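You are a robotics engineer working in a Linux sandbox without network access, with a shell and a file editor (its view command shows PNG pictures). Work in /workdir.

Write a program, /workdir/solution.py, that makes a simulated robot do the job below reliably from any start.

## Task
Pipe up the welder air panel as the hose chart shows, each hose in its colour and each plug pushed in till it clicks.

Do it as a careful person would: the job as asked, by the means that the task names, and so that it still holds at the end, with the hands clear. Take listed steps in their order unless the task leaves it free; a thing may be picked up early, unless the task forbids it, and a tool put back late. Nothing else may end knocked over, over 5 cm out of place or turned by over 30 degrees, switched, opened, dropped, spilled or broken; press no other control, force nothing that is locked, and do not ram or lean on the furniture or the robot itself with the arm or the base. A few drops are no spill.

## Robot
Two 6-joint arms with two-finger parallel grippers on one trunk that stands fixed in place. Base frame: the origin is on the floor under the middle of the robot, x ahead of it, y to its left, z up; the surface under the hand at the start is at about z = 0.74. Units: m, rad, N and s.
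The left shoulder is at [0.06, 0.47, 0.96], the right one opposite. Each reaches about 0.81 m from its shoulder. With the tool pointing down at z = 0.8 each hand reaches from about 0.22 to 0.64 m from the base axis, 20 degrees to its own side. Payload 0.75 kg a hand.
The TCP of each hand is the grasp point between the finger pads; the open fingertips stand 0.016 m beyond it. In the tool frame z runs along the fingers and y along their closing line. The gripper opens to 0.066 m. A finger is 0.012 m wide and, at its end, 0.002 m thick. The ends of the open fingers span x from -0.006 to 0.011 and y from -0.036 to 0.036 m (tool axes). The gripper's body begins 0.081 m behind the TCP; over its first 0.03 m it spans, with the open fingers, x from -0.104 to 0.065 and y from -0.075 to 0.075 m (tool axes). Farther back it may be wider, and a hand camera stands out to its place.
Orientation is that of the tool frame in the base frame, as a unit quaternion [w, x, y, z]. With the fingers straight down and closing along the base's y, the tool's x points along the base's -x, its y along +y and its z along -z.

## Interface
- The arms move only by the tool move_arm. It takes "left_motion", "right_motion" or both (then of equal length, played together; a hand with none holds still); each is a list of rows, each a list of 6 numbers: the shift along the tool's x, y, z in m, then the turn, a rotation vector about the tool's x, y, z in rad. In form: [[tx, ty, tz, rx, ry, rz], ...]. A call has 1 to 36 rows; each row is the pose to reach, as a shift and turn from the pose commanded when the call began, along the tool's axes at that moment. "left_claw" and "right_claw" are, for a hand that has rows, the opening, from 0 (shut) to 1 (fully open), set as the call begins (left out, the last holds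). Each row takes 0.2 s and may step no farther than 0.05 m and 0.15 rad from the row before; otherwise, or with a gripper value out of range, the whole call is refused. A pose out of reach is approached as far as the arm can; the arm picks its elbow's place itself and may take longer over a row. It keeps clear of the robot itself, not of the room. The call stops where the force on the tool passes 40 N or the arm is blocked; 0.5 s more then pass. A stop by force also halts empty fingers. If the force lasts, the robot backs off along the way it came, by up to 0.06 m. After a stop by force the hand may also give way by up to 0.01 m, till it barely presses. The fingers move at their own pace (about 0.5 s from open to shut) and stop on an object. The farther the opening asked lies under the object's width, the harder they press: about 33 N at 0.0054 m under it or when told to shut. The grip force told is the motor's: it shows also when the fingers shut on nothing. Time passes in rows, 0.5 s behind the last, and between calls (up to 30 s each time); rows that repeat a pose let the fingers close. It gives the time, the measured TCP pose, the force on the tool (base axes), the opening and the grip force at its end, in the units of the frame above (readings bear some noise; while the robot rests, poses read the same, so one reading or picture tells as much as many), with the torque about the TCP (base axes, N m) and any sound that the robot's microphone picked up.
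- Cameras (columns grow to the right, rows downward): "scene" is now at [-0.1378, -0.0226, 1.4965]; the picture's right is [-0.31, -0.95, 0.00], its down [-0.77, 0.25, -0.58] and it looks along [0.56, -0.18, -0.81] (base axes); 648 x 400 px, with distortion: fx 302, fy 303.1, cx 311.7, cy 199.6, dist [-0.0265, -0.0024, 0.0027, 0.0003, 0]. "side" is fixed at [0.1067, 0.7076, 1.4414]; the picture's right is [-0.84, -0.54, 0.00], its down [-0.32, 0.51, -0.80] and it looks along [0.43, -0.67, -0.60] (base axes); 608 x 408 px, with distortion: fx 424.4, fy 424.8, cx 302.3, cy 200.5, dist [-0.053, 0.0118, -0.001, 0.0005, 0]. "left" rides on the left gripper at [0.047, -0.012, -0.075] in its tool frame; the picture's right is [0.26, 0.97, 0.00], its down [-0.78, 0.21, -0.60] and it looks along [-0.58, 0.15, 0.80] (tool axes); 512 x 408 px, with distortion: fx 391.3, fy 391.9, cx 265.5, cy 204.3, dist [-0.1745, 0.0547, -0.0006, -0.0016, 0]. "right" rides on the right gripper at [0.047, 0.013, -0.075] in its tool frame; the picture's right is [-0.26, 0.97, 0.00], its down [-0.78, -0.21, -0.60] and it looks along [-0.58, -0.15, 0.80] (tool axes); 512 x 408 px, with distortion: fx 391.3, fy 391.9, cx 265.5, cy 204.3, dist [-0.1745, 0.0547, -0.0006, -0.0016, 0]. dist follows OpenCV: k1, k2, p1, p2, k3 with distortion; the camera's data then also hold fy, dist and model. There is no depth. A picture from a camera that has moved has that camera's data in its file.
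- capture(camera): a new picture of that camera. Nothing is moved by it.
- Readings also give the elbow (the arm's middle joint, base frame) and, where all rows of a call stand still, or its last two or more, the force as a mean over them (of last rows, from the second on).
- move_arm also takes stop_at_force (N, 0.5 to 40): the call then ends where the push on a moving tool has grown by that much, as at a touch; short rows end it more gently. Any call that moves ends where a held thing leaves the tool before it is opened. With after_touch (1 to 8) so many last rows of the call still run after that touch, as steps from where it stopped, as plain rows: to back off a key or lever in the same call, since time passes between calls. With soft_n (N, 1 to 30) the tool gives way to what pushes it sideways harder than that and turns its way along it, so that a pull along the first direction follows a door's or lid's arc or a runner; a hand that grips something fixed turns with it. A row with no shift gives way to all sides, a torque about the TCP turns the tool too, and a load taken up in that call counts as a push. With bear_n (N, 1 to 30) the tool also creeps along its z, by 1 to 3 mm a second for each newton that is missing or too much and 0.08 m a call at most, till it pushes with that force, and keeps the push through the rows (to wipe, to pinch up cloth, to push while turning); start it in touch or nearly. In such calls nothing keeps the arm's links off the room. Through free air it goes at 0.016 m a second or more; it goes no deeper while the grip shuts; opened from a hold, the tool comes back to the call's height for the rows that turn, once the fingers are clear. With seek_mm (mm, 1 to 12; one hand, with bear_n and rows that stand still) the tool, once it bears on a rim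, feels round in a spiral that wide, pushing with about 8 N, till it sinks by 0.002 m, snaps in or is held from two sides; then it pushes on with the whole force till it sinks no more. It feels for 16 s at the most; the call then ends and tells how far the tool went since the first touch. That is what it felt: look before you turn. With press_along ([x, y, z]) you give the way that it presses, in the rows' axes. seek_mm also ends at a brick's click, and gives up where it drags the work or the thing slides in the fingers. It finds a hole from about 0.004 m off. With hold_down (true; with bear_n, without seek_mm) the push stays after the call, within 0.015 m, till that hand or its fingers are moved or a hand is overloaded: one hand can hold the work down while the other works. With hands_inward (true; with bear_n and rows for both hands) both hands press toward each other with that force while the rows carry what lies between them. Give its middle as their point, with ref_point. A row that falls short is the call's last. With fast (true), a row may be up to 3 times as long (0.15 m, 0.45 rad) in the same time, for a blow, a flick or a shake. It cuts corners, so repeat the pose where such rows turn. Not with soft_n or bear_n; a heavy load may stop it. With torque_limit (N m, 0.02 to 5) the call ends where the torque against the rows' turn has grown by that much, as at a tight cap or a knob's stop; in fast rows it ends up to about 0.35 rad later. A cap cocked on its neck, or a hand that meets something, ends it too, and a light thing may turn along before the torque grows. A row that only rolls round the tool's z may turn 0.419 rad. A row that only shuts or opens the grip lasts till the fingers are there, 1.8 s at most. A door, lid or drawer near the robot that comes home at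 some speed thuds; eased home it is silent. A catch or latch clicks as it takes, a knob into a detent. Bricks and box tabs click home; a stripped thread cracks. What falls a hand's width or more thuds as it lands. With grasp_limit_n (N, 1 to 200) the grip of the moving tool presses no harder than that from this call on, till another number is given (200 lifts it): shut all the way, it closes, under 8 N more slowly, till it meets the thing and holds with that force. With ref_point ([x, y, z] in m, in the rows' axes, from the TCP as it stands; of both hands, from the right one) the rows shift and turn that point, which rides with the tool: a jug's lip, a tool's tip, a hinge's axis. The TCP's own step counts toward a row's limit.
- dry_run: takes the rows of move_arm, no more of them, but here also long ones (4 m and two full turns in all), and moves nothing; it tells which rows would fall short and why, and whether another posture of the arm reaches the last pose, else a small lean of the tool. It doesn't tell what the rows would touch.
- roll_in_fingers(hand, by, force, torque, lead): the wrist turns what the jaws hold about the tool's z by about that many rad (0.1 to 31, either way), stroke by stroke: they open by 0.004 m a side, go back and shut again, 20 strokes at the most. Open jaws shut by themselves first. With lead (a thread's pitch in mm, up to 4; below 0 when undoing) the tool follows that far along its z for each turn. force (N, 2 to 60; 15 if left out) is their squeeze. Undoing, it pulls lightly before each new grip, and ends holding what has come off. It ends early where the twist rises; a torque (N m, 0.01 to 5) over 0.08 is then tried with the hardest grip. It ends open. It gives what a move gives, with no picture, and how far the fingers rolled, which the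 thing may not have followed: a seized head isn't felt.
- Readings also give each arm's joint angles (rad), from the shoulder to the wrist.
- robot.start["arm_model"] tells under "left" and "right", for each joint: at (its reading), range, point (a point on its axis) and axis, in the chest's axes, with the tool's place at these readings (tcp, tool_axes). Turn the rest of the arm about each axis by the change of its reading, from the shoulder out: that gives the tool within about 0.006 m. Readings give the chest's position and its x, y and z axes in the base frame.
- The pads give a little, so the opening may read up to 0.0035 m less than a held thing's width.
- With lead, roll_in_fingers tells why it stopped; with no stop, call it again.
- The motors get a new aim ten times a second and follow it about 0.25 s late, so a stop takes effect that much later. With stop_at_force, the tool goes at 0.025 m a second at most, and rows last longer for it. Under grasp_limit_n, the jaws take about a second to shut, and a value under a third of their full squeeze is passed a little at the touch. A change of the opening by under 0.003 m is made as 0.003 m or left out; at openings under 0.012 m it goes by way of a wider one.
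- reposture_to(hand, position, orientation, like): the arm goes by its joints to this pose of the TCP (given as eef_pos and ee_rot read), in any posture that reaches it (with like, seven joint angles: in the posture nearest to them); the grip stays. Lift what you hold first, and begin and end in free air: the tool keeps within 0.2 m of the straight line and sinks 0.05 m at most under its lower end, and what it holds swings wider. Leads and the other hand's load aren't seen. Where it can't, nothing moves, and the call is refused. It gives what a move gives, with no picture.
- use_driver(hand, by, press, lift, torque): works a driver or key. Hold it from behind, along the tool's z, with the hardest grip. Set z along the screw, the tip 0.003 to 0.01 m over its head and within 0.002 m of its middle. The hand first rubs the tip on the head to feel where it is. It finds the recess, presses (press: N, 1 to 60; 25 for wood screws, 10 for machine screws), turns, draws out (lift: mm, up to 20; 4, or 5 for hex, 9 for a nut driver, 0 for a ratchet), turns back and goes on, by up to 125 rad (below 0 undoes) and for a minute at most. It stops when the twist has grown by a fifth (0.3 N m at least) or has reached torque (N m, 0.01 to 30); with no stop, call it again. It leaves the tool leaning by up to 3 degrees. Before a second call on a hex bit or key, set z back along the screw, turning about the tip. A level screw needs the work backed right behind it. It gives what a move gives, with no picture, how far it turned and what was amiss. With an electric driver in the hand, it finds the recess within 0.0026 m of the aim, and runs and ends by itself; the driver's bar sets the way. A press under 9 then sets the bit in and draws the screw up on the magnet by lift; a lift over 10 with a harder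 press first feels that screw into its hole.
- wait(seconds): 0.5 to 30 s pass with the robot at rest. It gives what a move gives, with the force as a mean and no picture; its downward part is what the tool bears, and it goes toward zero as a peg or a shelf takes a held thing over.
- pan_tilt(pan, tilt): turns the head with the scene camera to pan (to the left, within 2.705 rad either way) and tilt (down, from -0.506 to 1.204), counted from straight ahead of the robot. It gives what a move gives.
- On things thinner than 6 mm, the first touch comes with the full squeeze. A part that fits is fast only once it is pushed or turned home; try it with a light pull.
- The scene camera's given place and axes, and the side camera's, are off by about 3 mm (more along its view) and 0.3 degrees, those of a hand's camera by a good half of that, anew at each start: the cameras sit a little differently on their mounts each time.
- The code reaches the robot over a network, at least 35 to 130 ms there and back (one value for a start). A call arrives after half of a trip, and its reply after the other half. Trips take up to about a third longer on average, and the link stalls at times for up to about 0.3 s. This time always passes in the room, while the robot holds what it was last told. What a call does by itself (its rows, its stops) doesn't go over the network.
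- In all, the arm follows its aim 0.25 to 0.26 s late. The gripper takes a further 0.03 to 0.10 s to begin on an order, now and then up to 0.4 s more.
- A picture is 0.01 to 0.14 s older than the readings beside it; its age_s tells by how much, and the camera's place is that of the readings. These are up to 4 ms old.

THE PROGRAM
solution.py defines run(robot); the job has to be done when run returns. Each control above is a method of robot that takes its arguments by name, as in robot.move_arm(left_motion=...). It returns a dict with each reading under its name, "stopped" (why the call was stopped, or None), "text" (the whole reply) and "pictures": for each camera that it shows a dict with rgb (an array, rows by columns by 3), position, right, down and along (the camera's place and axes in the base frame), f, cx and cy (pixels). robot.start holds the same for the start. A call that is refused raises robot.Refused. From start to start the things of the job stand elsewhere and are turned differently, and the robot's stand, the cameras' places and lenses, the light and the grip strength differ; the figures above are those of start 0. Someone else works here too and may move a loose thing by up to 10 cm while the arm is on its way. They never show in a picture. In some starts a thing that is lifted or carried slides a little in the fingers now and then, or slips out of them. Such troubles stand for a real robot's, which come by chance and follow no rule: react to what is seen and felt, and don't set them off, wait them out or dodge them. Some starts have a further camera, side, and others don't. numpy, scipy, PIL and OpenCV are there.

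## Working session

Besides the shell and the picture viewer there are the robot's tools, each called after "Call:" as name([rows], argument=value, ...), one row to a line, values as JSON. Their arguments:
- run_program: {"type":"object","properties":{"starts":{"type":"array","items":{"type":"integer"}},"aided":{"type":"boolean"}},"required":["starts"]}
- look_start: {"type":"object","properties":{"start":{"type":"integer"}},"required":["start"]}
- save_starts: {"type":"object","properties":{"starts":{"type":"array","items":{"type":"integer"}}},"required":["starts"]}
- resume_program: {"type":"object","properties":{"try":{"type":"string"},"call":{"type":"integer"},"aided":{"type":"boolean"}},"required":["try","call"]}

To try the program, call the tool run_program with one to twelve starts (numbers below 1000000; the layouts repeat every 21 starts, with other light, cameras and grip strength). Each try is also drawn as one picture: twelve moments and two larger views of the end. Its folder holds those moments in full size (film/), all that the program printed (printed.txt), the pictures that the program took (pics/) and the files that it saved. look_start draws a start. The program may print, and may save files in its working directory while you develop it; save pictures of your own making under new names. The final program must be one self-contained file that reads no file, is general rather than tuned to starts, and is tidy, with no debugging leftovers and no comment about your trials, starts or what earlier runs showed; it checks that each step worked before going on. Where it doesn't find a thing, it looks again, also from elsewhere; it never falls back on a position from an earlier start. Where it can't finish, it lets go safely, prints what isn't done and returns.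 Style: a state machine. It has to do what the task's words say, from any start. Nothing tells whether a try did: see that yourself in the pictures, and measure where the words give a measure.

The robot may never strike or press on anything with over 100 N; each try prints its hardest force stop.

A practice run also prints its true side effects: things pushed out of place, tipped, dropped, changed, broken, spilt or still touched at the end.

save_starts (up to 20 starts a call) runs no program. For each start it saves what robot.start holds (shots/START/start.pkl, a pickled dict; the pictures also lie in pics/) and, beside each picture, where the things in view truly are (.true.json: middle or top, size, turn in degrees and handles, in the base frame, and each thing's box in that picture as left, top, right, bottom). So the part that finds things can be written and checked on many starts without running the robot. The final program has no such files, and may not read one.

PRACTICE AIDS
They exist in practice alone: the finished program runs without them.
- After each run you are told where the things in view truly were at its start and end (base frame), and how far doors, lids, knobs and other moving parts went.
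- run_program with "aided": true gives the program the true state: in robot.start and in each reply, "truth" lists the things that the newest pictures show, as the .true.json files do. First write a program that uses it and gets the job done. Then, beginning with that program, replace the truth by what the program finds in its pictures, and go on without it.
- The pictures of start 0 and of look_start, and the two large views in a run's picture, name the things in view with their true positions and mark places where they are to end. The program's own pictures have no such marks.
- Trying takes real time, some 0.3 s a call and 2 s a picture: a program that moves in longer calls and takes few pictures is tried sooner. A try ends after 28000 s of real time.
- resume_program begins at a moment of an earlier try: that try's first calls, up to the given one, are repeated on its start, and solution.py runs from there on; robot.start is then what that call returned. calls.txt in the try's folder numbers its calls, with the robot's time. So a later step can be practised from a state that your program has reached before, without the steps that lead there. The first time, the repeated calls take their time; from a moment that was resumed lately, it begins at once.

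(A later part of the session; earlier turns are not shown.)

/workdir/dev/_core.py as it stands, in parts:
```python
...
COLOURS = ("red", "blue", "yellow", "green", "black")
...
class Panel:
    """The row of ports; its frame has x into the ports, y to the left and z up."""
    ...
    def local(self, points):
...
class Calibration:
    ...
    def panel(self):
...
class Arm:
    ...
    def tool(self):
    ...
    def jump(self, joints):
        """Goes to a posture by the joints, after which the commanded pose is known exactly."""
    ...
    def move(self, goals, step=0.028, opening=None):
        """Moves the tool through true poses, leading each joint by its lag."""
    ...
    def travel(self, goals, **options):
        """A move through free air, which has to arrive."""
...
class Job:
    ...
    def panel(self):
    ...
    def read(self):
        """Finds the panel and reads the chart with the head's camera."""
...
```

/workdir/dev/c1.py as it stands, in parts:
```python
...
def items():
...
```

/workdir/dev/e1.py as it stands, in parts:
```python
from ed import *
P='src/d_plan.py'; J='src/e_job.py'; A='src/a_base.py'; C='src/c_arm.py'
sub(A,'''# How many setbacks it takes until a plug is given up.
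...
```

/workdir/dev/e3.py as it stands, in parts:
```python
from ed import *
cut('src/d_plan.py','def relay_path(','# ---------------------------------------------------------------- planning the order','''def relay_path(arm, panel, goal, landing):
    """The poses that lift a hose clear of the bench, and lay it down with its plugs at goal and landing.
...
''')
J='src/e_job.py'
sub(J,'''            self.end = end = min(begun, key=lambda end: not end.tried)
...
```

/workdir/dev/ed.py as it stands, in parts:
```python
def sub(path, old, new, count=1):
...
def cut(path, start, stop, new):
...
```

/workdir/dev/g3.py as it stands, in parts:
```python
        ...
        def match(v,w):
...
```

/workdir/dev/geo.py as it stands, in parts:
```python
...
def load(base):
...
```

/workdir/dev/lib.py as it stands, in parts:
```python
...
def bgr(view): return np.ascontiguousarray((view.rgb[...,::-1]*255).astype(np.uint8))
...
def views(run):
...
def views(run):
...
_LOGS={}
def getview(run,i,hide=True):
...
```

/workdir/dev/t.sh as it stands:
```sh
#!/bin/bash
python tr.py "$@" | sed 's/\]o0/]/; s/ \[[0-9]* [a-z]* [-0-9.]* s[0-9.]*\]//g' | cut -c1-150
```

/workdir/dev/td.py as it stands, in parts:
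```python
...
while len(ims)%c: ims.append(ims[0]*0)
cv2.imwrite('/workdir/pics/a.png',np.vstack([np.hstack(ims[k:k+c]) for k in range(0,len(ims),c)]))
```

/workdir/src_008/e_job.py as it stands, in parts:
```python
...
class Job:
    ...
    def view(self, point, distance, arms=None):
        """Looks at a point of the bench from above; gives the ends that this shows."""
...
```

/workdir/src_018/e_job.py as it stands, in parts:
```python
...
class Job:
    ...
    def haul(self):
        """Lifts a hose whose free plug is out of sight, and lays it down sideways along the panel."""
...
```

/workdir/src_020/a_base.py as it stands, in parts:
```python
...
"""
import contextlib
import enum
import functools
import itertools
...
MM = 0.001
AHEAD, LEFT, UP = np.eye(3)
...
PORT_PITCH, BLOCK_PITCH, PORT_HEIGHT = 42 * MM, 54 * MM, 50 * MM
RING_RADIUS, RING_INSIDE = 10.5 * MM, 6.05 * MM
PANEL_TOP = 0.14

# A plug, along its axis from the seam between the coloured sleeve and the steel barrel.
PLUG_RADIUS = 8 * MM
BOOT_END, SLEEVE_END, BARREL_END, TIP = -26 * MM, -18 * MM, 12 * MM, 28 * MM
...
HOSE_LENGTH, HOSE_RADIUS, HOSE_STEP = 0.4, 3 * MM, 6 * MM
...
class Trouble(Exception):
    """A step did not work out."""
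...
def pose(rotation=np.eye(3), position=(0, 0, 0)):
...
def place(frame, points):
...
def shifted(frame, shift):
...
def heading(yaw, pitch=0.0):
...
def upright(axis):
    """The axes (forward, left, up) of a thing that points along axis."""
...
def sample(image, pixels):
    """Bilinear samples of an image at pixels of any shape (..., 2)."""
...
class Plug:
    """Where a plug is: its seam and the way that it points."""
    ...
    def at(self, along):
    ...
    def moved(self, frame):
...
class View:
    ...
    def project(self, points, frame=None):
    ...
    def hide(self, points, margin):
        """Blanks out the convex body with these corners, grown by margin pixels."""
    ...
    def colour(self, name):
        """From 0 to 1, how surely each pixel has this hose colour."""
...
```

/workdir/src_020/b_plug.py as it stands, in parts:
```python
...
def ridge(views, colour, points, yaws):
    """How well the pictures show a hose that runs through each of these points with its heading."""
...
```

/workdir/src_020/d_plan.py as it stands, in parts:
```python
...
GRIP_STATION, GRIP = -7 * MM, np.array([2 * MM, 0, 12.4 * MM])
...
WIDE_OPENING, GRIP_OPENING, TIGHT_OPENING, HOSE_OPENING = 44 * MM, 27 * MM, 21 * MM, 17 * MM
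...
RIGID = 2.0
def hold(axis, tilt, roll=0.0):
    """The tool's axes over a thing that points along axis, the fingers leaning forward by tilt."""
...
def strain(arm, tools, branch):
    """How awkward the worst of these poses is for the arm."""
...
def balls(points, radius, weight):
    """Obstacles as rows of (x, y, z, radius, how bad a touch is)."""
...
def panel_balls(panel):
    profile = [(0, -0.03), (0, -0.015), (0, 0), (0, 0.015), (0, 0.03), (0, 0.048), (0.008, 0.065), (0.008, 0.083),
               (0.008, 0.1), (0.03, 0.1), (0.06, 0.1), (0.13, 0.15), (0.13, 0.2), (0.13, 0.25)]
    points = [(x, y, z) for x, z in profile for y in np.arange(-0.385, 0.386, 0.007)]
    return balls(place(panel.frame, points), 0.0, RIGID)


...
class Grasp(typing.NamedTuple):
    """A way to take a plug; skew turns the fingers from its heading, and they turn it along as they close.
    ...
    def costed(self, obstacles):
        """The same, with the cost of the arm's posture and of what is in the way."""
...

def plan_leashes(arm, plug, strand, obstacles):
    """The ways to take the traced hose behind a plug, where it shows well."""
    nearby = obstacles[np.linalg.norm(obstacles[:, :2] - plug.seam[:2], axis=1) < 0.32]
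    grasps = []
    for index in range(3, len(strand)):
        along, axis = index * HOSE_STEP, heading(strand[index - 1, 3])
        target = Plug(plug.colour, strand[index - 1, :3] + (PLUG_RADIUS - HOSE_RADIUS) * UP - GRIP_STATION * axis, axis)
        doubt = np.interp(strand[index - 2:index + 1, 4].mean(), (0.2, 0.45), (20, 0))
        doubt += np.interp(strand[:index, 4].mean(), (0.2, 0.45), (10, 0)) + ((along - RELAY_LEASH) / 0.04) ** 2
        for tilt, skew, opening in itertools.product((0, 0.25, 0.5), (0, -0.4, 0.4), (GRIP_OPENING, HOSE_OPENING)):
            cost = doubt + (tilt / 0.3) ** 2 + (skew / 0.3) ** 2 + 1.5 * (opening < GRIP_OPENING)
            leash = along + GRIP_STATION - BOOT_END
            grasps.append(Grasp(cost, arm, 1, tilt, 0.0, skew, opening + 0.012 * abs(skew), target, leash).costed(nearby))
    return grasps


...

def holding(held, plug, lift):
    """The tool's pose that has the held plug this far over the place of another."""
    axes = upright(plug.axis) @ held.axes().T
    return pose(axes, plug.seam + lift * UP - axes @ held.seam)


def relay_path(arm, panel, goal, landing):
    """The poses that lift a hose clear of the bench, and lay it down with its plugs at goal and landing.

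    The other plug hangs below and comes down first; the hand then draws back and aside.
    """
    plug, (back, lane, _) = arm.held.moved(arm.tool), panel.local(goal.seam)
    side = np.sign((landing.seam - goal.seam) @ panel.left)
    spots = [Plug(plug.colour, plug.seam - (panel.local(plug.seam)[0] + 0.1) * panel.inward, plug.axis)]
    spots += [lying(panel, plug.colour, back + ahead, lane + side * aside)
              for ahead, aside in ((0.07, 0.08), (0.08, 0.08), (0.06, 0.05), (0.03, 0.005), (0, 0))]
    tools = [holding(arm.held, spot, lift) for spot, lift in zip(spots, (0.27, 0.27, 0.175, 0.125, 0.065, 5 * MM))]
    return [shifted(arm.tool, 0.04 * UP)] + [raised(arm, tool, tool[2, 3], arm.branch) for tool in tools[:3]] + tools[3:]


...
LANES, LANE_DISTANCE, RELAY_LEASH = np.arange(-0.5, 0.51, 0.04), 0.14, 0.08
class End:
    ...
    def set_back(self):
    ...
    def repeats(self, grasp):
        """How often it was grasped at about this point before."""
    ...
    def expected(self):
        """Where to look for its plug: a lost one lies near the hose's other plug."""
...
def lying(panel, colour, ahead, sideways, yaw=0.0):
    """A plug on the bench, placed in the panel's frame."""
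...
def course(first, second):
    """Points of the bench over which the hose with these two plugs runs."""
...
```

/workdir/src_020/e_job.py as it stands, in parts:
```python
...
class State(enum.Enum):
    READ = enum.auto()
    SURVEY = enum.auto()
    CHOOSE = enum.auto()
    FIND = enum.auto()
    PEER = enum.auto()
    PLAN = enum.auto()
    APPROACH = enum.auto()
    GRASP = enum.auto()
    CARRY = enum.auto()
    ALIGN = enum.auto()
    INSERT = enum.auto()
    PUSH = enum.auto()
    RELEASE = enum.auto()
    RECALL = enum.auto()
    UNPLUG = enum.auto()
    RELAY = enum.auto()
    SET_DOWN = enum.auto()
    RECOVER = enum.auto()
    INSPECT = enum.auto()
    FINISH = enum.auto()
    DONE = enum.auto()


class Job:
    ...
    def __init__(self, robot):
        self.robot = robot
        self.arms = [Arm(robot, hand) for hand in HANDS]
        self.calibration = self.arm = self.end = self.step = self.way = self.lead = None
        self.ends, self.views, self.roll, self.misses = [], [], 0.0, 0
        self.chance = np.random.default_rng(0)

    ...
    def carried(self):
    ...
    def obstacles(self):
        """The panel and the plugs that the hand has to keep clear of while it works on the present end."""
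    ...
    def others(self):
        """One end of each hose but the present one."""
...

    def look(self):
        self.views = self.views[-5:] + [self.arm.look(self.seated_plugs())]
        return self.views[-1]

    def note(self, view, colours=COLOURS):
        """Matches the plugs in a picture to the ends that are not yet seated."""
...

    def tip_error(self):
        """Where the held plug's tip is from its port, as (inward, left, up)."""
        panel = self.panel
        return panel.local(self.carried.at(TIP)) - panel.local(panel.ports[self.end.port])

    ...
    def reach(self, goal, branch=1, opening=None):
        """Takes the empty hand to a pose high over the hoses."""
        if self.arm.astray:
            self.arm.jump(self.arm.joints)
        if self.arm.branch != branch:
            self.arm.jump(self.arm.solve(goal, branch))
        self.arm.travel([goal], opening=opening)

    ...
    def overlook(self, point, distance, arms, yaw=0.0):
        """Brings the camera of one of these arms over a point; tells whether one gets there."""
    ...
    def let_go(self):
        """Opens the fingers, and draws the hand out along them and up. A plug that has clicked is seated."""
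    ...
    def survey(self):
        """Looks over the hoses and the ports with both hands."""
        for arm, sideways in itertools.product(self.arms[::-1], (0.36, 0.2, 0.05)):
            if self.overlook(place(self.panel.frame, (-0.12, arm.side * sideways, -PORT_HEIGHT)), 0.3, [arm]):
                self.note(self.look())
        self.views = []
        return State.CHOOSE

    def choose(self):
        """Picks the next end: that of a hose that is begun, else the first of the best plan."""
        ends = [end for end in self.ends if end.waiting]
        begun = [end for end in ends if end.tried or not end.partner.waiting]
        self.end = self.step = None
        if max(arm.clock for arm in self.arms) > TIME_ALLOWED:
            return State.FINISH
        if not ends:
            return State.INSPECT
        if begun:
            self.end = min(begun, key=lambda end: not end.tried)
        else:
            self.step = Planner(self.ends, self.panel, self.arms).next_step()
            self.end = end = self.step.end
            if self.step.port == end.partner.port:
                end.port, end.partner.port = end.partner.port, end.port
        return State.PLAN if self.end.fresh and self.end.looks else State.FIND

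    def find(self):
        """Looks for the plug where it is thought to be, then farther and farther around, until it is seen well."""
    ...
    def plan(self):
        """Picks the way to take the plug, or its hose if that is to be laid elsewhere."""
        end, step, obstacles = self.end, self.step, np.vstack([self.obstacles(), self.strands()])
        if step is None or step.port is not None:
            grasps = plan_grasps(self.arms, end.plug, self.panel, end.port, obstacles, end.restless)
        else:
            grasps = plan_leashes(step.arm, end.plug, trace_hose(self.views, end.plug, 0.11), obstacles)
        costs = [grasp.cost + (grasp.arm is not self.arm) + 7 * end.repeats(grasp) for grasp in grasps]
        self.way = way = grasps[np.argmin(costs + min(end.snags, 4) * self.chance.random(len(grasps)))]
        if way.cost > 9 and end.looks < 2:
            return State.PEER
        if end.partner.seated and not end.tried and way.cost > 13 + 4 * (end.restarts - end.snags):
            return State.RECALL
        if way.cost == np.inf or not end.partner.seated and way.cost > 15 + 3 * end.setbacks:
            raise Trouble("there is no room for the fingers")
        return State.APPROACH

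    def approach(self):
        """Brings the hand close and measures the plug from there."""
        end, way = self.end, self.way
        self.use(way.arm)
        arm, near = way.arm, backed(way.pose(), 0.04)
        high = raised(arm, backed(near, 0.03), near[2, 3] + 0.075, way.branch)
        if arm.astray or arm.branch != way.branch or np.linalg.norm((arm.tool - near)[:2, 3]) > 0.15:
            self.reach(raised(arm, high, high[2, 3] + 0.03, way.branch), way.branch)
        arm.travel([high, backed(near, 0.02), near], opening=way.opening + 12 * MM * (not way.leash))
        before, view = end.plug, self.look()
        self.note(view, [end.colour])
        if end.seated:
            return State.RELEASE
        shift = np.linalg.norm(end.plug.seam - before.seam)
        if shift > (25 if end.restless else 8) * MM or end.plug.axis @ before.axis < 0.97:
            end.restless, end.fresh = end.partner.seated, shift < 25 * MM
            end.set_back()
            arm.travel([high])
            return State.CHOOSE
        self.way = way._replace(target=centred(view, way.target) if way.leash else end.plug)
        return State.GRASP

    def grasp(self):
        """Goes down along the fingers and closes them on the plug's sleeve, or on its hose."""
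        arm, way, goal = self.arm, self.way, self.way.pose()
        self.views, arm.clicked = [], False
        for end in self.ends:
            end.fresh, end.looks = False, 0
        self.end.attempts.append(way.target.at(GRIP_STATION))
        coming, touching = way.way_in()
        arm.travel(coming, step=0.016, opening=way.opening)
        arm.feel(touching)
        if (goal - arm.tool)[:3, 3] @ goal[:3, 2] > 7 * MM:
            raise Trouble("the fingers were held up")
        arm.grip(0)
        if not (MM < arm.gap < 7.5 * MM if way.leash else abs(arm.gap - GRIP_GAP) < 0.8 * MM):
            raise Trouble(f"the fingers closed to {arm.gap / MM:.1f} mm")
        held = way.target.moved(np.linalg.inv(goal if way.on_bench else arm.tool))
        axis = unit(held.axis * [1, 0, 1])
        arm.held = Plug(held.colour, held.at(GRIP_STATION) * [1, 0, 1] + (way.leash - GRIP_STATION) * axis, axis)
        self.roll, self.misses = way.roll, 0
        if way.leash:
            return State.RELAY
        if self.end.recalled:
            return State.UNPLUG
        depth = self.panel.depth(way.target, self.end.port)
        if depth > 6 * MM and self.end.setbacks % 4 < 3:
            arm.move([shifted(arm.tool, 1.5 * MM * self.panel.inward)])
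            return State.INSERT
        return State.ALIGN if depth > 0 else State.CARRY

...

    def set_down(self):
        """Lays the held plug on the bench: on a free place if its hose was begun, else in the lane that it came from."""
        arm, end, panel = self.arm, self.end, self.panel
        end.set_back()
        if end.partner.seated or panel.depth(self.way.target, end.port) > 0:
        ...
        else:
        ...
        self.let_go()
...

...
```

```bash
cd /workdir/dev; cat ed.py; grep -c "the plug was not found" ../runs/0{17,18,20}_start*/trace.txt | grep -v ":0"; python - <<'P'
from ed import *
sub('src/a_base.py','PANEL_TOP = 0.14\n','PANEL_TOP, PANEL_DEPTH, PANEL_END, BENCH_END = 0.14, 0.08, 0.4, 0.7\n')
open('/workdir/src/b_plug.py','a').write('''
def find_stray(view, colour, panel):
    """Where the picture shows a hose of this colour on the bench to the panel's sides, as rows of point and heading."""
    corners = itertools.product((0, PANEL_DEPTH), (-PANEL_END, PANEL_END), (-PORT_HEIGHT, PANEL_TOP - PORT_HEIGHT))
    view.hide(place(panel.frame, list(corners)), 2)
    grid = np.mgrid[-0.3:0.26:2 * MM, -BENCH_END:BENCH_END:2 * MM, -PORT_HEIGHT:0].reshape(3, -1).T
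    spots = place(panel.frame, grid[np.abs(grid[:, 1]) > PANEL_END] + HOSE_RADIUS * UP)
    spots = spots[sample(view.colour(colour) * view.open, view.project(spots)) > 0.6]
    yaws = np.radians(np.arange(0, 180, 12))
    shown = np.array([np.min([ridge([view], colour, spots + along * MM * heading(yaw), np.full(len(spots), yaw))
                              for along in (-8, -4, 0, 4, 8)], axis=0) for yaw in yaws])
    rows = []
    while shown.max(initial=0) > 0.62:
        way, best = np.unravel_index(shown.argmax(), shown.shape)
        rows.append([*spots[best], yaws[way]])
        shown[:, np.linalg.norm(spots - spots[best], axis=1) < 12 * MM] = 0
    return np.reshape(rows, (-1, 4))

''')
P
tail -30 ../src/b_plug.py; head -5 ../src/b_sheet.py; grep -n "PANEL_TOP" ../src/*.py
```

```text
def sub(path, old, new, count=1):
    path='/workdir/'+path; s=open(path).read(); assert s.count(old)>=1, (path, old[:60]); open(path,'w').write(s.replace(old,new,count))
def cut(path, start, stop, new):
    path='/workdir/'+path; s=open(path).read(); a=s.index(start); b=s.index(stop,a) if stop else len(s); open(path,'w').write(s[:a]+new+s[b:])
../runs/017_start54/trace.txt:12
../runs/020_start94/trace.txt:33
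../runs/020_start96/trace.txt:35
        pixels = view.project(spots)
        behind = view.eye + (spots - view.eye) * (view.eye[2] - TABLE_Z) / np.maximum(view.eye[2] - spots[:, 2:], MM)
        seen = view.visible(pixels) & (panel.local(behind)[:, 0] < -8 * MM)
        shown |= seen
        tinted = np.max([view.colour(colour) for colour in COLOURS if colour != "black"], axis=0)
        shadows = ndimage.maximum_filter(tinted, int(14 * MM * view.focal[0] / np.linalg.norm(view.eye - centre)))
        for colour in colours:
            shade = view.colour(colour) - (0.06 + shadows if colour == "black" else 0)
            agreed[colour] &= ~seen | (sample(ndimage.maximum_filter(shade, 3), pixels) > 0.6)
    return spots[shown & (sum(agreed.values()) > 0)]



def find_stray(view, colour, panel):
    """Where the picture shows a hose of this colour on the bench to the panel's sides, as rows of point and heading."""
    corners = itertools.product((0, PANEL_DEPTH), (-PANEL_END, PANEL_END), (-PORT_HEIGHT, PANEL_TOP - PORT_HEIGHT))
    view.hide(place(panel.frame, list(corners)), 2)
    grid = np.mgrid[-0.3:0.26:2 * MM, -BENCH_END:BENCH_END:2 * MM, -PORT_HEIGHT:0].reshape(3, -1).T
    spots = place(panel.frame, grid[np.abs(grid[:, 1]) > PANEL_END] + HOSE_RADIUS * UP)
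    spots = spots[sample(view.colour(colour) * view.open, view.project(spots)) > 0.6]
    yaws = np.radians(np.arange(0, 180, 12))
    shown = np.array([np.min([ridge([view], colour, spots + along * MM * heading(yaw), np.full(len(spots), yaw))
                              for along in (-8, -4, 0, 4, 8)], axis=0) for yaw in yaws])
    rows = []
    while shown.max(initial=0) > 0.62:
        way, best = np.unravel_index(shown.argmax(), shown.shape)
        rows.append([*spots[best], yaws[way]])
        shown[:, np.linalg.norm(spots - spots[best], axis=1) < 12 * MM] = 0
    return np.reshape(rows, (-1, 4))

# ---------------------------------------------------------------- the chart

# How much of the red, green and blue light each ink takes away.
INKS = unit(np.array([[39, 65, 65], [70, 60, 38], [27, 40, 88], [66, 46, 59], [58, 58, 58]]))

../src/a_base.py:30:PANEL_TOP, PANEL_DEPTH, PANEL_END, BENCH_END = 0.14, 0.08, 0.4, 0.7
../src/b_plug.py:325:    corners = itertools.product((0, PANEL_DEPTH), (-PANEL_END, PANEL_END), (-PORT_HEIGHT, PANEL_TOP - PORT_HEIGHT))
```

```bash
cd /workdir/dev; python - <<'P'
from ed import *
sub('src/b_plug.py','> 0)]\n\n\n\ndef find_stray','> 0)]\n\n\ndef find_stray')
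sub('src/b_plug.py','    return np.reshape(rows, (-1, 4))\n\n','    return np.reshape(rows, (-1, 4))\n\n\n')
P
tail -c 60 ../src/b_plug.py | od -c | tail -3; tail -c 30 ../src/b_panel.py | od -c | tail -3
cat > f1.py <<'P'
from lib import *
# f1.py cols run:look:colour ...
ims=[]
for a in sys.argv[2:]:
    run,i,col=a.split(':'); i=int(i); run=run if '_' in run else '020_start'+run
    v,panel,d=getview(run,i); t=time.time(); R=find_stray(v,col,panel); dt=time.time()-t
    im=bgr(v).copy(); im[v.open<0.5]=(im[v.open<0.5]*0.6).astype(np.uint8)
    for r in R:
        u=v.project(np.array([r[:3]-0.005*heading(r[3]),r[:3]+0.005*heading(r[3])])).astype(int); cv2.line(im,tuple(u[0].tolist()),tuple(u[1].tolist()),(0,255,0),2)
    print(a,len(R),'%.2fs'%dt, (panel.local(R[:,:3])[:,:2]*1000).round().astype(int).tolist()[:8] if len(R) else '')
    im=cv2.resize(im[::-1,::-1],None,fx=0.75,fy=0.75,interpolation=cv2.INTER_AREA); cv2.putText(im,a,(5,18),0,0.55,(255,0,255),2); ims.append(im)
c=int(sys.argv[1])
while len(ims)%c: ims.append(ims[0]*0)
cv2.imwrite('/workdir/pics/a.png',np.vstack([np.hstack(ims[k:k+c]) for k in range(0,len(ims),c)]))
P
python f1.py 3 94:767:blue 94:769:blue 94:779:blue 94:783:blue 96:724:red 96:726:red 96:736:red 96:738:red 96:758:red; ./t.sh 017_start54 | tail -8
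```

```text
0000040   n   p   .   r   e   s   h   a   p   e   (   r   o   w   s   ,
0000060       (   -   1   ,       4   )   )  \n  \n  \n
0000074
0000000   i   s       i   n       n   p   .   e   y   e   (   l   e   n
0000020   (   v   a   l   u   e   s   )   )   ]   )  \n  \n  \n
0000036
94:767:blue 16 0.03s [[-30, 448], [-18, 440], [-80, 478], [-96, 488], [-42, 456], [0, 566], [-66, 470], [-58, 564]]
94:769:blue 17 0.03s [[-72, 568], [-84, 504], [-58, 482], [-72, 494], [-112, 520], [-98, 512], [-6, 438], [-42, 468]]
94:779:blue 22 0.03s [[-4, 454], [4, 442], [-18, 472], [-68, 534], [-28, 584], [-46, 510], [-42, 588], [-34, 494]]
94:783:blue 6 0.02s [[24, 574], [42, 570], [84, 566], [70, 566], [54, 568], [12, 576]]
96:724:red 19 0.03s [[100, -424], [172, -416], [214, -436], [154, -496], [128, -458], [144, -482], [162, -510], [108, -434]]
96:726:red 15 0.03s [[110, -434], [214, -422], [168, -406], [232, -422], [186, -412], [202, -418], [160, -498], [136, -464]]
96:736:red 5 0.02s [[48, -442], [92, -490], [112, -502], [44, -454], [126, -510]]
96:738:red 19 0.03s [[60, -450], [50, -510], [72, -442], [98, -420], [74, -514], [110, -408], [96, -518], [30, -488]]
96:758:red 0 0.02s 
 !t=1064 #752 grasp: the fingers closed to 0.0 mm
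 !t=1075 #782 find: the plug was not found x7
red15 t=1318 #906 r 0.55 o21 c6.4 at [-163 -413 7]/64/2 s1.00 >[-28 -421 8]o1 g14.5 {-0.6,0.3>16.2 f32/13!}
red12 t=1356 #938 r b-1 0.85 c3.8 at [-53 -434 6]/-15/1 s0.89 g14.7
 !t=1363 #948 carry: the plug sits badly in the fingers
 SET_DOWN red12 t=1367 #948
red12 t=1401 #965 r 0.00 c37.8 at [-26 -342 8]/-83/0 s0.69 leash 151 g2.7
 SET_DOWN red12 t=1409 #973 <#974   heard: pop>
```

View /workdir/pics/a.png

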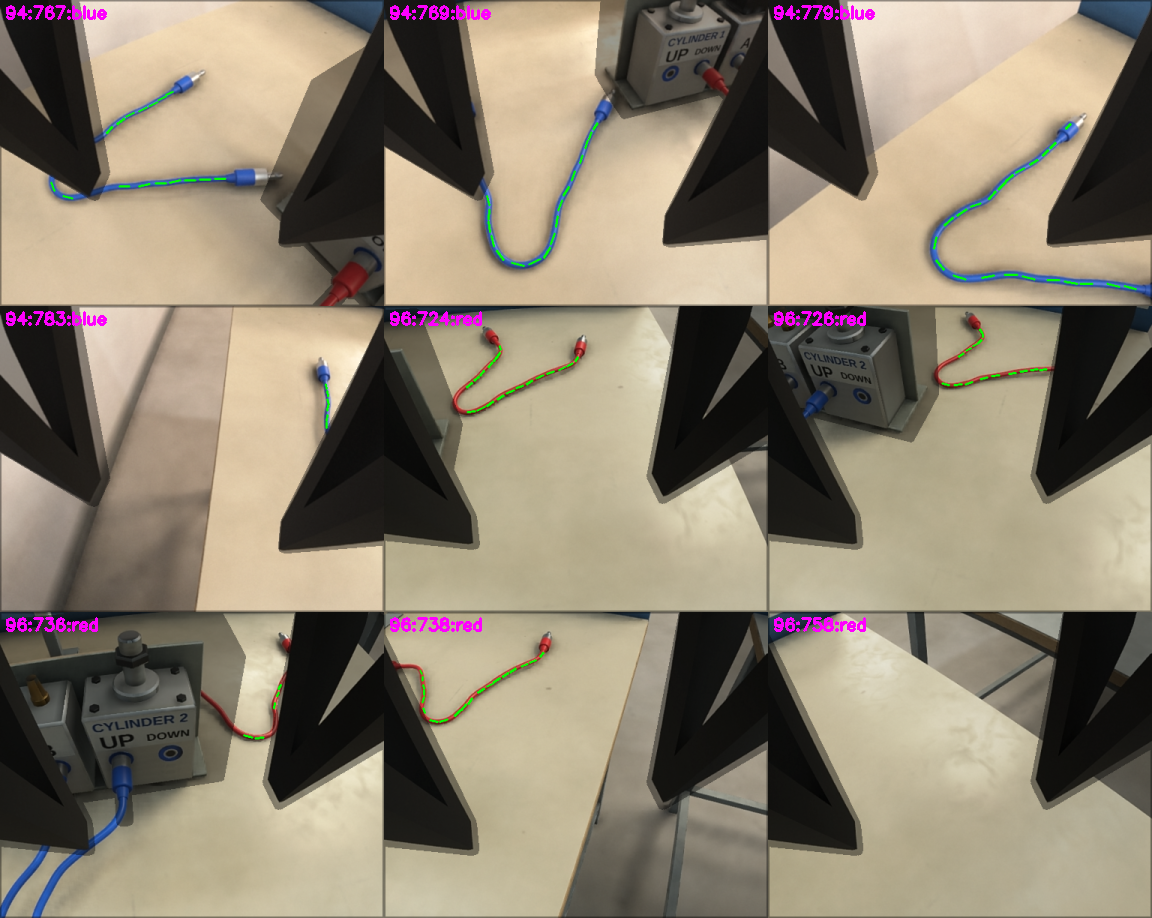

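```bash
cd /workdir/dev; for r in 017 018 020; do for f in ../runs/${r}_start*; do s=${f##*start}; echo -n "$s(L$((s%21))):$(grep -o '^\(ALL\|NOT\) seated [0-9]* setbacks [0-9]* clock [0-9]*' $f/printed.txt | awk '{print $3"/"$5"/"$7}') "; done; echo; done; ./t.sh 018_start75 | grep -n "red1[25]\|RECALL\|!t" | cut -c1-170; python d1.py 017_start54 red 0 1400 12 15 | awk 'NR<=60' | cut -c1-110
```

```text
54(L12):14/19/1429 55(L13):16/9/1181 56(L14):16/12/1092 57(L15):16/3/1006 58(L16):16/4/917 59(L17):16/18/1316 60(L18):16/8/1103 61(L19):16/9/1130 62(L20):16/4/947 63(L0):16/18/1270 64(L1):16/1/864 65(L2):16/14/1226 
66(L3):16/37/2033 67(L4):15/30/1462 68(L5):16/4/1045 69(L6):16/3/962 70(L7):16/5/990 71(L8):16/2/1020 72(L9):16/8/1098 73(L10):16/2/999 74(L11):16/4/953 75(L12):15/27/1447 76(L13):16/22/1390 77(L14):16/4/1021 
100(L16):16/9/1204 101(L17):16/6/998 90(L6):16/8/1088 91(L7):16/6/1116 92(L8):16/8/1164 93(L9):16/12/1251 94(L10):14/47/2107 95(L11):16/4/1040 96(L12):14/47/2126 97(L13):16/0/870 98(L14):16/10/1417 99(L15):16/2/921 
2:red12 t=63 #22 r 0.00 c0.0 at [-78 -122 8]/-27/0 s0.75 leash 97 >[-140 -488 8] g4.6
22: !t=854 #543 approach: the plug is not where it was
25: !t=942 #596 plan: there is no room for the fingers
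28: !t=988 #620 grasp: the fingers closed to 0.0 mm
29: !t=1028 #653 approach: the plug is not where it was
31: !t=1072 #668 relay: the pose is out of reach
35: !t=1175 #733 plan: there is no room for the fingers
37: !t=1193 #739 grasp: the fingers closed to 5.9 mm
38: !t=1214 #752 plan: there is no room for the fingers x18
39:red15 t=1346 #792 r 0.55 r-0.06 o21 c10.0 at [-142 -578 7]/-77/-0 s0.98 >[-71 -481 8]o1 g14.7 {-1.1,0.1>16.5 f41/12!}
40:red12 t=1389 #822 r 0.55 c0.9 at [-147 -550 7]/-110/0 s1.00 g15.0 {-0.1,-0.8>16.3 f32/18!}
t5 #8  12[-80 -122 8]/-28/1 s0.87
t5 #10  12[-79 -123 8]/-26/1 s1.00  15[-57 -80 8]/-26/1 s0.98
t32 #20  12[-79 -123 7]/-26/1 s0.99  15[-57 -80 7]/-26/0 s0.96
t43 #22  15[-56 -80 7]/-27/-0 s0.97
GRASP red12 t=50
RELAY red12 t=58
t71 #36  15[-179 -463 8]/42/2 s0.98
t71 #38  12[-178 -439 8]/49/3 s0.79  15[-188 -391 8]/91/2 s0.99
t184 #97  15[-189 -391 8]/91/1 s0.90
t216 #113  12[-174 -408 7]/47/-1 s0.74  15[-184 -372 9]/95/-10 s0.93
t637 #463  12[-174 -409 8]/48/2 s0.63
t718 #527  15[-181 -279 8]/80/0 s0.76
t757 #562  12[-197 -323 8]/58/0 s0.60  15[-180 -278 8]/81/5 s0.78
t767 #566  12[-181 -279 8]/79/2 s0.74  15[-217 -246 8]/125/0 s1.01
t770 #568  12[-181 -279 8]/80/2 s0.78  15[-217 -246 7]/124/0 s1.03
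t770 #570  12[-181 -279 8]/80/1 s0.78  15[-217 -246 9]/125/2 s1.02
t770 #572  12[-196 -325 8]/49/2 s0.55  15[-181 -278 8]/80/2 s0.77
t770 #574  12[-181 -279 8]/81/4 s0.77  15[-218 -246 9]/126/-0 s0.77
t770 #576  12[-185 -285 8]/79/-0 s0.56  15[-216 -247 7]/125/-0 s0.94
GRASP red12 t=793
RELAY red12 t=799
t811 #592  12[-164 -414 8]/63/-1 s0.96  15[-142 -410 8]/82/1 s0.92
t858 #625  15[-142 -410 8]/80/-0 s0.84
t875 #640  12[-165 -415 7]/63/-0 s0.93  15[-142 -411 8]/81/0 s0.90
t875 #642  15[-141 -410 8]/81/1 s0.83
t875 #644  12[-165 -415 8]/63/0 s0.96  15[-142 -410 8]/79/0 s0.74
t875 #650  12[-165 -414 8]/63/-0 s0.97  15[-142 -410 8]/81/1 s0.94
t875 #654  15[-142 -409 8]/81/3 s0.95
t875 #658  15[-143 -409 8]/82/3 s0.65
t908 #664  12[-165 -415 8]/63/0 s0.92  15[-142 -410 8]/80/0 s0.91
t908 #666  12[-164 -414 8]/62/-1 s1.02  15[-142 -410 8]/82/-0 s0.89
t908 #670  12[-164 -414 8]/63/1 s1.00  15[-141 -410 8]/79/-0 s0.95
t908 #674  15[-142 -410 8]/81/-0 s0.84
t908 #678  12[-165 -414 8]/63/-1 s0.96
t942 #680  12[-165 -415 8]/63/-0 s0.91  15[-145 -408 8]/83/6 s0.57
t942 #686  15[-143 -410 8]/80/-1 s0.82
t942 #690  12[-164 -414 7]/63/-2 s0.99  15[-141 -410 8]/81/2 s0.95
t975 #700  12[-165 -415 8]/63/0 s0.59  15[-142 -411 8]/79/-0 s0.88
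t975 #704  12[-165 -415 8]/63/0 s0.91  15[-142 -411 8]/79/0 s0.80
t975 #706  12[-164 -415 8]/63/0 s1.00
t975 #710  12[-164 -415 7]/63/-1 s0.98  15[-141 -410 8]/79/0 s0.91
t975 #718  12[-166 -414 8]/66/2 s0.82  15[-142 -410 8]/82/4 s0.98
t1007 #722  12[-165 -415 8]/63/1 s0.87
t1007 #724  12[-164 -415 8]/63/-0 s0.94  15[-142 -410 8]/80/0 s0.95
t1007 #726  12[-164 -416 7]/61/-2 s0.97  15[-142 -410 8]/81/-0 s0.89
t1007 #730  12[-164 -414 8]/63/-1 s0.97  15[-142 -410 8]/81/2 s1.00
t1007 #738  12[-165 -414 8]/62/-1 s0.95
t1041 #740  12[-165 -415 8]/63/0 s0.89  15[-142 -411 8]/81/1 s0.90
t1041 #746  15[-142 -410 8]/80/-2 s0.64
t1075 #764  12[-165 -414 8]/64/-0 s0.72  15[-142 -411 8]/80/0 s0.90
t1075 #768  12[-165 -415 8]/63/1 s0.96  15[-142 -410 8]/80/-0 s0.92
t1075 #774  12[-165 -414 9]/63/-0 s1.02  15[-142 -410 8]/79/-1 s0.92
t1075 #778  15[-142 -409 8]/80/3 s0.84
t1075 #782  12[-165 -414 8]/63/2 s0.81  15[-142 -409 8]/81/0 s0.77
t1110 #788  12[-165 -415 8]/63/0 s0.92  15[-142 -411 8]/79/-0 s0.91
t1110 #790  12[-164 -414 8]/63/-1 s0.99  15[-142 -410 8]/81/-0 s0.91
t1110 #794  12[-165 -414 8]/63/0 s0.97  15[-142 -410 8]/81/2 s0.98
t1110 #798  15[-142 -410 8]/81/0 s0.86
t1146 #804  12[-165 -415 8]/63/2 s0.92  15[-142 -410 8]/81/0 s0.89
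t1146 #808  15[-142 -410 8]/80/0 s0.74
```

```bash
cd /workdir/dev; cat > b1.py <<'P'
import re,glob,sys,collections
C=collections.Counter()
for r in sys.argv[1:]:
  for f in sorted(glob.glob('/workdir/runs/%s_start*/trace.txt'%r)):
    L=open(f).read().split('\n'); 
    for k,l in enumerate(L):
        if l.startswith('APPROACH'):
            j=k+1
            while not re.match('[A-Z]',L[j]): j+=1
            if not L[j].startswith('GRASP'): continue
            seen=any(re.match(r'\s+\*\d',x) for x in L[k:j]); m=j+1
            while not re.match('[A-Za-z]',L[m]): m+=1
            ok=not L[m].startswith('grasp,'); leash='leash' in L[j]
            C[(seen,leash,ok)]+=1
            if not seen and not leash: print(f[14:25],L[j][:120],'->',L[m][:60])
for k in sorted(C): print('seen,leash,ok',k,C[k])
P
python b1.py 017 018 020 | cut -c1-200; sed -n 1115,1122p ../runs/020_start96/trace.txt | cut -c1-150
```

```text
017_start54 GRASP blue14 t=1064 #752 r b-1 tilt 0.85 roll -0.12 skew 0.0 open 21 cost 6.4 at [-30 -266 8]/53/4 s0.55 -> grasp, blue plug for port 15: the fingers closed to 0.0 mm
017_start55 GRASP black5 t=675 #430 l b1 tilt 0.85 roll 0.00 skew -0.6 open 42 cost 30.5 at [-54 97 7]/35/-0 s0.77 -> grasp, black plug for port 6: the fingers were held up
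017_start63 GRASP black6 t=1019 #671 l b1 tilt 0.45 roll 0.06 skew 0.0 open 27 cost 54.1 at [-74 89 8]/-64/-1 s0.81 -> grasp, black plug for port 7: the fingers were held up
017_start65 GRASP red12 t=937 #673 r b1 tilt 0.55 roll 0.06 skew 0.0 open 27 cost 3.5 at [-167 -422 8]/146/-0 s0.76 -> grasp, red plug for port 13: the fingers closed to 7.4 mm
017_start65 GRASP red12 t=1048 #726 r b1 tilt 0.25 roll 0.12 skew 0.0 open 21 cost 22.4 at [-138 -324 9]/53/-11 s0.80 -> grasp, red plug for port 13: the fingers closed to 0.0 mm
017_start65 GRASP red12 t=1182 #810 r b1 tilt 0.45 roll 0.00 skew 0.0 open 27 cost 1.3 at [-16 -213 50]/1/-0 s0.71 -> INSERT red12 t=1189 #817 
018_start66 GRASP black6 t=564 #259 r b1 tilt 0.75 roll 0.00 skew 0.0 open 21 cost 18.4 at [-143 -80 8]/11/-2 s0.78 land [-55 -47 8] -> grasp, black plug for port 7: the fingers closed to 4.3 mm
018_start66 GRASP black5 t=1061 #602 l b1 tilt 0.75 roll -0.12 skew -0.6 open 42 cost 29.3 at [-25 125 7]/56/-1 s0.80 entry [32 42] -> grasp, black plug for port 6: the fingers closed to 0.0 mm
018_start67 GRASP blue0 t=486 #279 l b1 tilt 0.25 roll 0.00 skew -0.2 open 26 cost 18.2 at [-128 285 8]/142/1 s0.62 entry [32 42] -> grasp, blue plug for port 1: the fingers closed to 0.0 mm
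018_start67 GRASP blue0 t=772 #435 l b-1 tilt 0.85 roll 0.00 skew -0.2 open 26 cost 38.2 at [-14 277 8]/13/-1 s0.91 -> CARRY blue0 t=777 #438 
018_start67 GRASP yellow7 t=1000 #587 l b1 tilt 0.55 roll -0.12 skew 0.0 open 27 cost 6.9 at [-77 -86 8]/16/2 s0.94 land [-48 -79 9] -> grasp, yellow plug for port 8: the fingers closed to 0.0 mm
018_start75 GRASP blue14 t=988 #620 r b1 tilt 0.55 roll 0.00 skew 0.0 open 27 cost 2.2 at [-152 -279 9]/63/3 s0.99 land [-28 -249 8] -> grasp, blue plug for port 15: the fingers closed to 0.0 mm
018_start76 GRASP blue3 t=1149 #695 l b1 tilt 0.25 roll 0.12 skew 0.0 open 27 cost 51.1 at [-103 338 8]/-171/-2 s0.57 -> grasp, blue plug for port 4: the fingers closed to 3.7 mm
018_start77 GRASP black6 t=285 #163 r b1 tilt 0.65 roll 0.24 skew 0.0 open 27 cost 0.6 at [-15 63 49]/1/-0 s0.69 -> INSERT black6 t=292 #170 
020_start93 GRASP black5 t=541 #351 r b1 tilt 0.65 roll -0.12 skew 0.0 open 21 cost 9.4 at [-128 46 7]/6/2 s0.68 land [-32 37 7]/-19 -> CARRY black5 t=549 #359 
020_start96 GRASP red15 t=1020 #697 r b1 tilt 0.55 roll 0.06 skew 0.0 open 27 cost 3.3 at [-149 -637 8]/-110/0 s0.90 land [-28 -411  -> grasp, red plug for port 16: the fingers closed to 0.0 mm
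020_start96 GRASP red15 t=1042 #712 r b1 tilt 0.35 roll 0.00 skew 0.0 open 27 cost 3.2 at [-35 -558 8]/-85/0 s1.02 land [-28 -411 8] -> grasp, red plug for port 16: the fingers closed to 0.0 mm
seen,leash,ok (False, False, False) 13
seen,leash,ok (False, False, True) 4
seen,leash,ok (False, True, False) 14
seen,leash,ok (False, True, True) 32
seen,leash,ok (True, False, False) 27
seen,leash,ok (True, False, True) 685
seen,leash,ok (True, True, False) 2
seen,leash,ok (True, True, True) 211
    feel err [0.1 -0.7 1.0] z 756.5 F [-10 -2 17]
    grip gap 4.3 force 33.3
RELAY red12 t=972 #675 
    move r [374 -493 1029] err [0.6 0.2 -2.1] F [8 -1 3] gap 4.3 q [-0.09 -0.29 2.00 0.04 1.18 -0.08]
relay, red plug for port 13: the pose is out of reach
RECOVER red12 t=978 #676 
SET_DOWN red12 t=978 #676 
    move r [403 -603 762] err [0.5 -1.1 1.1] F [2 -1 4] gap 4.3 q [-0.51 0.48 2.03 0.41 0.69 -1.92]
```

```bash
cd /workdir/dev; cat > f2.py <<'P'
from lib import *
import lib,copy
for s in sys.argv[1:]:
    run='020_start'+s; V=views(run); n=0; hits=[]
    for i,d in V.items():
        panel=Panel(*d['panel'])
        if abs(panel.local(d['frame'][:3,3])[1])<0.28 or d['frame'][2,3]<0.93: continue
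        v,panel,d=getview(run,i); n+=1
        for col in COLOURS:
            R=find_stray(v,col,panel)
            if len(R):
                P=panel.local(R[:,:3]); P=P[P[:,0]>0.0]
                if len(P): hits.append((i,col,len(P),(P[0,:2]*1000).round().astype(int).tolist()))
    print(s,n,'views',len(hits),hits[:8]); lib._LOGS.clear()
P
python f2.py 90 91 92 93 95 97 98 99 100 101; python - <<'P'
import json,glob
f=sorted(glob.glob('/workdir/shots/*/pics/*scene*.true.json'))[0]; T=json.load(open(f))
T=T if isinstance(T,list) else T.get('things',T)
for t in T:
    if 'plug' not in t['name'] and 'port' not in t['name']: print({k:v for k,v in t.items() if k!='box'})
P
```

```text
90 15 views 0 []
91 23 views 0 []
92 14 views 0 []
93 34 views 0 []
95 16 views 0 []
97 14 views 0 []
98 40 views 0 []
99 19 views 0 []
100 11 views 0 []
101 10 views 0 []
{'name': 'blue air hose', 'centre': [0.273, 0.181, 0.744], 'corners': [[0.357, 0.209, 0.748], [0.331, 0.249, 0.748], [0.203, 0.156, 0.743], [0.223, 0.127, 0.743]], 'top_z': 0.748}
{'name': 'red air hose', 'centre': [0.315, 0.291, 0.744], 'corners': [[0.406, 0.288, 0.748], [0.39, 0.333, 0.748], [0.242, 0.287, 0.743], [0.244, 0.258, 0.743]], 'top_z': 0.748}
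{'name': 'yellow air hose', 'centre': [0.285, 0.08, 0.744], 'corners': [[0.369, 0.108, 0.748], [0.342, 0.148, 0.748], [0.22, 0.061, 0.743], [0.243, 0.026, 0.743]], 'top_z': 0.748}
{'name': 'black air hose', 'centre': [0.383, -0.053, 0.744], 'corners': [[0.47, -0.073, 0.748], [0.468, -0.025, 0.748], [0.309, -0.038, 0.743], [0.314, -0.073, 0.743]], 'top_z': 0.748}
{'name': 'green air hose', 'centre': [0.356, 0.123, 0.753], 'corners': [[0.439, 0.104, 0.748], [0.312, 0.177, 0.756], [0.291, 0.132, 0.753], [0.42, 0.061, 0.748]], 'top_z': 0.76}
{'name': 'yellow air hose', 'centre': [0.395, -0.258, 0.744], 'corners': [[0.48, -0.283, 0.748], [0.481, -0.235, 0.748], [0.331, -0.237, 0.743], [0.329, -0.279, 0.743]], 'top_z': 0.748}
```

```bash
cd /workdir/dev; python - <<'P'
from ed import *
sub('src/a_base.py','import contextlib\n','import contextlib\nimport copy\n')
sub('src/a_base.py','PANEL_TOP, PANEL_DEPTH, PANEL_END, BENCH_END = 0.14, 0.08, 0.4, 0.7\n',
 '# How high and deep the panel is, and how far it and the bench reach to each side of its middle.\nPANEL_TOP, PANEL_DEPTH, PANEL_END, BENCH_END = 0.14, 0.08, 0.4, 0.7\n')
sub('src/b_plug.py','''    view.hide(place(panel.frame, list(corners)), 2)
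''','''    view = copy.deepcopy(view)
    view.hide(place(panel.frame, list(corners)), 2)
''')
sub('src/d_plan.py','''    return balls(place(panel.frame, points), 0.0, RIGID)
''','''    points += itertools.product(np.arange(0.01, PANEL_DEPTH, 0.01), (-0.39, 0.39), np.arange(-0.045, 0.1, 0.015))
    return balls(place(panel.frame, points), 0.0, RIGID)
''')
cut('src/d_plan.py','def plan_leashes(','def holding(','''def leashes(arm, colour, spot, cost, leash, openings, obstacles):
    """The ways to take a hose at a spot, given as point and heading; the openings come in the order of their liking."""
    axis = heading(spot[3])
    target = Plug(colour, spot[:3] + (PLUG_RADIUS - HOSE_RADIUS) * UP - GRIP_STATION * axis, axis)
    nearby = obstacles[np.linalg.norm(obstacles[:, :2] - spot[:2], axis=1) < 0.22]
    return [Grasp(cost + (tilt / 0.3) ** 2 + (skew / 0.3) ** 2 + 1.5 * rank, arm, 1, tilt, 0.0, skew,
                  opening + 0.012 * abs(skew), target, leash).costed(nearby)
            for tilt, skew, (rank, opening) in itertools.product((0, 0.25, 0.5), (0, -0.4, 0.4), enumerate(openings))]


def plan_leashes(arm, plug, strand, obstacles):
    """The ways to take the traced hose behind a plug, where it shows well."""
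    grasps = []
    for index in range(3, len(strand)):
        along = index * HOSE_STEP
        doubt = np.interp(strand[index - 2:index + 1, 4].mean(), (0.2, 0.45), (20, 0))
        doubt += np.interp(strand[:index, 4].mean(), (0.2, 0.45), (10, 0)) + ((along - RELAY_LEASH) / 0.04) ** 2
        grasps += leashes(arm, plug.colour, strand[index - 1], doubt, along + GRIP_STATION - BOOT_END,
                          (GRIP_OPENING, HOSE_OPENING), obstacles)
    return grasps


def plan_fetches(arm, colour, spots, panel, obstacles):
    """The ways to take a stray hose at these spots, best where it is near the robot and far from the panel."""
    ahead, sideways, _ = panel.local(spots[:, :3]).T
    costs = (ahead - np.abs(sideways) / 2) / 0.015
    return [grasp for spot, cost in zip(spots, costs - costs.min()) for flip in (0, np.pi) for grasp in
            leashes(arm, colour, spot + [0, 0, 0, flip], cost, MM, (WIDE_OPENING, GRIP_OPENING, HOSE_OPENING), obstacles)]


def centred(view, target, reach):
    """A leash's target, moved sideways by up to reach onto the hose as a close picture shows it."""
    axes, shifts = upright(target.axis), np.arange(-reach, reach + MM / 2, MM)
    points = target.at(GRIP_STATION) - (PLUG_RADIUS - HOSE_RADIUS) * UP + shifts[:, None] * axes[:, 1]
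    yaws = np.full(len(shifts), np.arctan2(axes[1, 0], axes[0, 0]))
    shown = np.mean([ridge([view], target.colour, points + along * MM * axes[:, 0], yaws) for along in (-4, 0, 4)], axis=0)
    shown = ndimage.gaussian_filter1d(shown, 1.2, mode="nearest") - (0.4 * shifts / reach) ** 2
    return target.moved(pose(position=shifts[shown.argmax()] * axes[:, 1]))


''')
sub('src/d_plan.py','''def relay_path(''','''def laying(arm, plug):
    """The hold with which to lay a leashed plug down here: the present one, or with upright fingers if that is easier."""
    axes = hold(AHEAD, 0).T @ arm.held.axes().T
    holds = (arm.held, arm.held.moved(pose(axes, GRIP - axes @ GRIP)))
    return min(holds, key=lambda held: strain(arm, [holding(held, plug, 0)], arm.branch))


def relay_path(''')
sub('src/d_plan.py','''    tools = [holding(arm.held, spot, lift) for''','''    tools = [holding(laying(arm, goal), spot, lift) for''')
sub('src/e_job.py','''    PEER = enum.auto()
''','''    SEEK = enum.auto()
    PEER = enum.auto()
''')
sub('src/e_job.py','''    SET_DOWN = enum.auto()
''','''    DRAG = enum.auto()
    SET_DOWN = enum.auto()
''')
sub('src/e_job.py','self.way = self.lead = None','self.way = self.lead = self.haul = None')
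sub('src/e_job.py','''        """Takes the empty hand to a pose high over the hoses."""
        if self.arm.astray:
            self.arm.jump(self.arm.joints)
''','''        """Takes the empty hand to a pose high over the hoses; from beside the panel it first comes straight back."""
        if self.arm.astray:
            self.arm.jump(self.arm.joints)
        ahead = self.panel.local(self.arm.tool[:3, 3])[0]
        if ahead > 0:
            self.arm.move([shifted(self.arm.tool, -(ahead + 0.05) * self.panel.inward)])
''')
sub('src/e_job.py','''    def look(self):
''','''    def strays(self):
        """Where the last picture shows the present hose to the panel's sides, well away from all others."""
        courses = [course(end.plug, end.partner.plug) for end in self.others()]
        spots = find_stray(self.views[-1], self.end.colour, self.panel) if self.views else np.empty((0, 4))
        return spots[cdist(spots[:, :2], np.vstack(courses)[:, :2]).min(1) > 0.06]

    def look(self):
''')
sub('src/e_job.py','''                return State.CHOOSE
        if end.partner.seated:
            return State.RECALL
        raise Trouble("the plug was not found")
''','''                return State.CHOOSE
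            if not end.partner.seated and np.any(self.panel.local(self.strays()[:, :3])[:, 0] > 0.02):
                break
        return State.RECALL if end.partner.seated else State.SEEK

    def seek(self):
        """Looks to the panel's sides for a hose that has rolled there, and picks a way to fetch it."""
        end, panel, self.step = self.end, self.panel, None
        arms = self.arms if panel.local(end.expected.seam)[1] > 0 else self.arms[::-1]
        for arm, ahead in itertools.product(arms, (-0.06, 0.08)):
            point = place(panel.frame, (ahead, arm.side * 0.53, -PORT_HEIGHT))
            if not self.overlook(point, 0.3, [arm], self.chance.uniform(-0.3, 0.3)):
                continue
            self.note(self.look())
            spots = self.strays()
            if len(spots) and self.pick(plan_fetches(arm, end.colour, spots, panel, self.obstacles())).cost < 30:
                ahead, sideways, _ = panel.local(spots[:, :3]).T
                self.haul = np.maximum([ahead.min() + 0.24, 0.58 - np.abs(sideways).max()], 0) * [-1, arm.side]
                return State.APPROACH
        raise Trouble("the plug was not found")
''')
sub('src/e_job.py','''        costs = [grasp.cost + (grasp.arm is not self.arm) + 7 * end.repeats(grasp) for grasp in grasps]
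        self.way = way = grasps[np.argmin(costs + min(end.snags, 4) * self.chance.random(len(grasps)))]
''','''        way = self.pick(grasps)
''')
sub('src/e_job.py','''    def tip_error(self):
''','''    def pick(self, grasps):
        """Settles on the best of these grasps; after setbacks it shuns what was tried, and leaves more to chance."""
        costs = [grasp.cost + (grasp.arm is not self.arm) + 7 * self.end.repeats(grasp) for grasp in grasps]
        self.way = grasps[np.argmin(costs + min(self.end.snags, 4) * self.chance.random(len(grasps)))]
        return self.way

    def tip_error(self):
''')
cut('src/e_job.py','''        shift = np.linalg.norm(end.plug.seam - before.seam)
''','''    def grasp(self):''','''        gone = end.plug is before and not (way.leash or end.tried)
        shift = np.inf if gone else np.linalg.norm(end.plug.seam - before.seam)
        if shift > (25 if end.restless else 8) * MM or end.plug.axis @ before.axis < 0.97:
            end.restless, end.fresh = end.partner.seated, shift < 25 * MM
            end.set_back()
            arm.travel([high])
            return State.CHOOSE
        self.way = way._replace(target=centred(view, way.target, (6 if self.step else 20) * MM) if way.leash else end.plug)
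        return State.GRASP

''')
sub('src/e_job.py','''            return State.RELAY
''','''            return State.RELAY if self.step else State.DRAG
''')
sub('src/e_job.py','''    def set_down(self):
''','''    def drag(self):
        """Draws a stray hose outward, clear of the panel's end, and back to where its plugs can be taken."""
        arm, end, panel = self.arm, self.end, self.panel
        back, outward = self.haul[:, None] * [panel.inward, panel.left]
        goal, lifted = self.carried.moved(pose(position=back + outward)), shifted(arm.tool, 0.02 * UP)
        for each in (end, end.partner):
            each.plug, each.lost = lying(panel, end.colour, -0.1, arm.side * 0.48), True
        end.set_back()
        arm.move([lifted, shifted(lifted, outward)] + [holding(laying(arm, goal), goal, lift) for lift in (0.02, 3 * MM)], step=0.02)
        self.let_go()
        return State.FIND

    def set_down(self):
''')
P
grep -n "def run" -A3 ../src/e_job.py; cat x*.py | head -0; ls x*.py; tail -40 x$(ls x*.py | sed 's/x//;s/.py//' | sort -n | tail -1).py
```

```text
48:    def run(self):
49-        state, troubles = State.READ, 0
50-        while state is not State.DONE:
51-            try:
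--
558:def run(robot):
559-    Job(robot).run()
x1.py
x2.py
x20.py
x21.py
x22.py
x3.py
x30.py
x4.py
def _force(j):
    if j.end.partner.seated and not j.end.tried and not j.end.restarts and not j.end.partner.restarts:
        print('FORCED'); return State.RECALL
_wrap(Job, 'plan', before=_force)
def _stop(j):
    if sum(e.seated for e in j.ends) >= 4 or _REC.clock > 480: return State.FINISH
_wrap(Job, 'choose', before=_stop)
_ns = Planner.next_step
def _next(p):
    cost, step = p.order(tuple(range(len(p.hoses))))
    return step if step.end.snags < 2 else _ns(p)
Planner.next_step = _next
def _shot(a, r, goals, **k):
    if _REC.job.end is not None and a.held is not None and goals[-1][2, 3] > 0.93: _REC.capture(camera='side' if 'side' in _REC.start['pictures'] else 'scene')
_wrap(Arm, 'travel', _shot)
```

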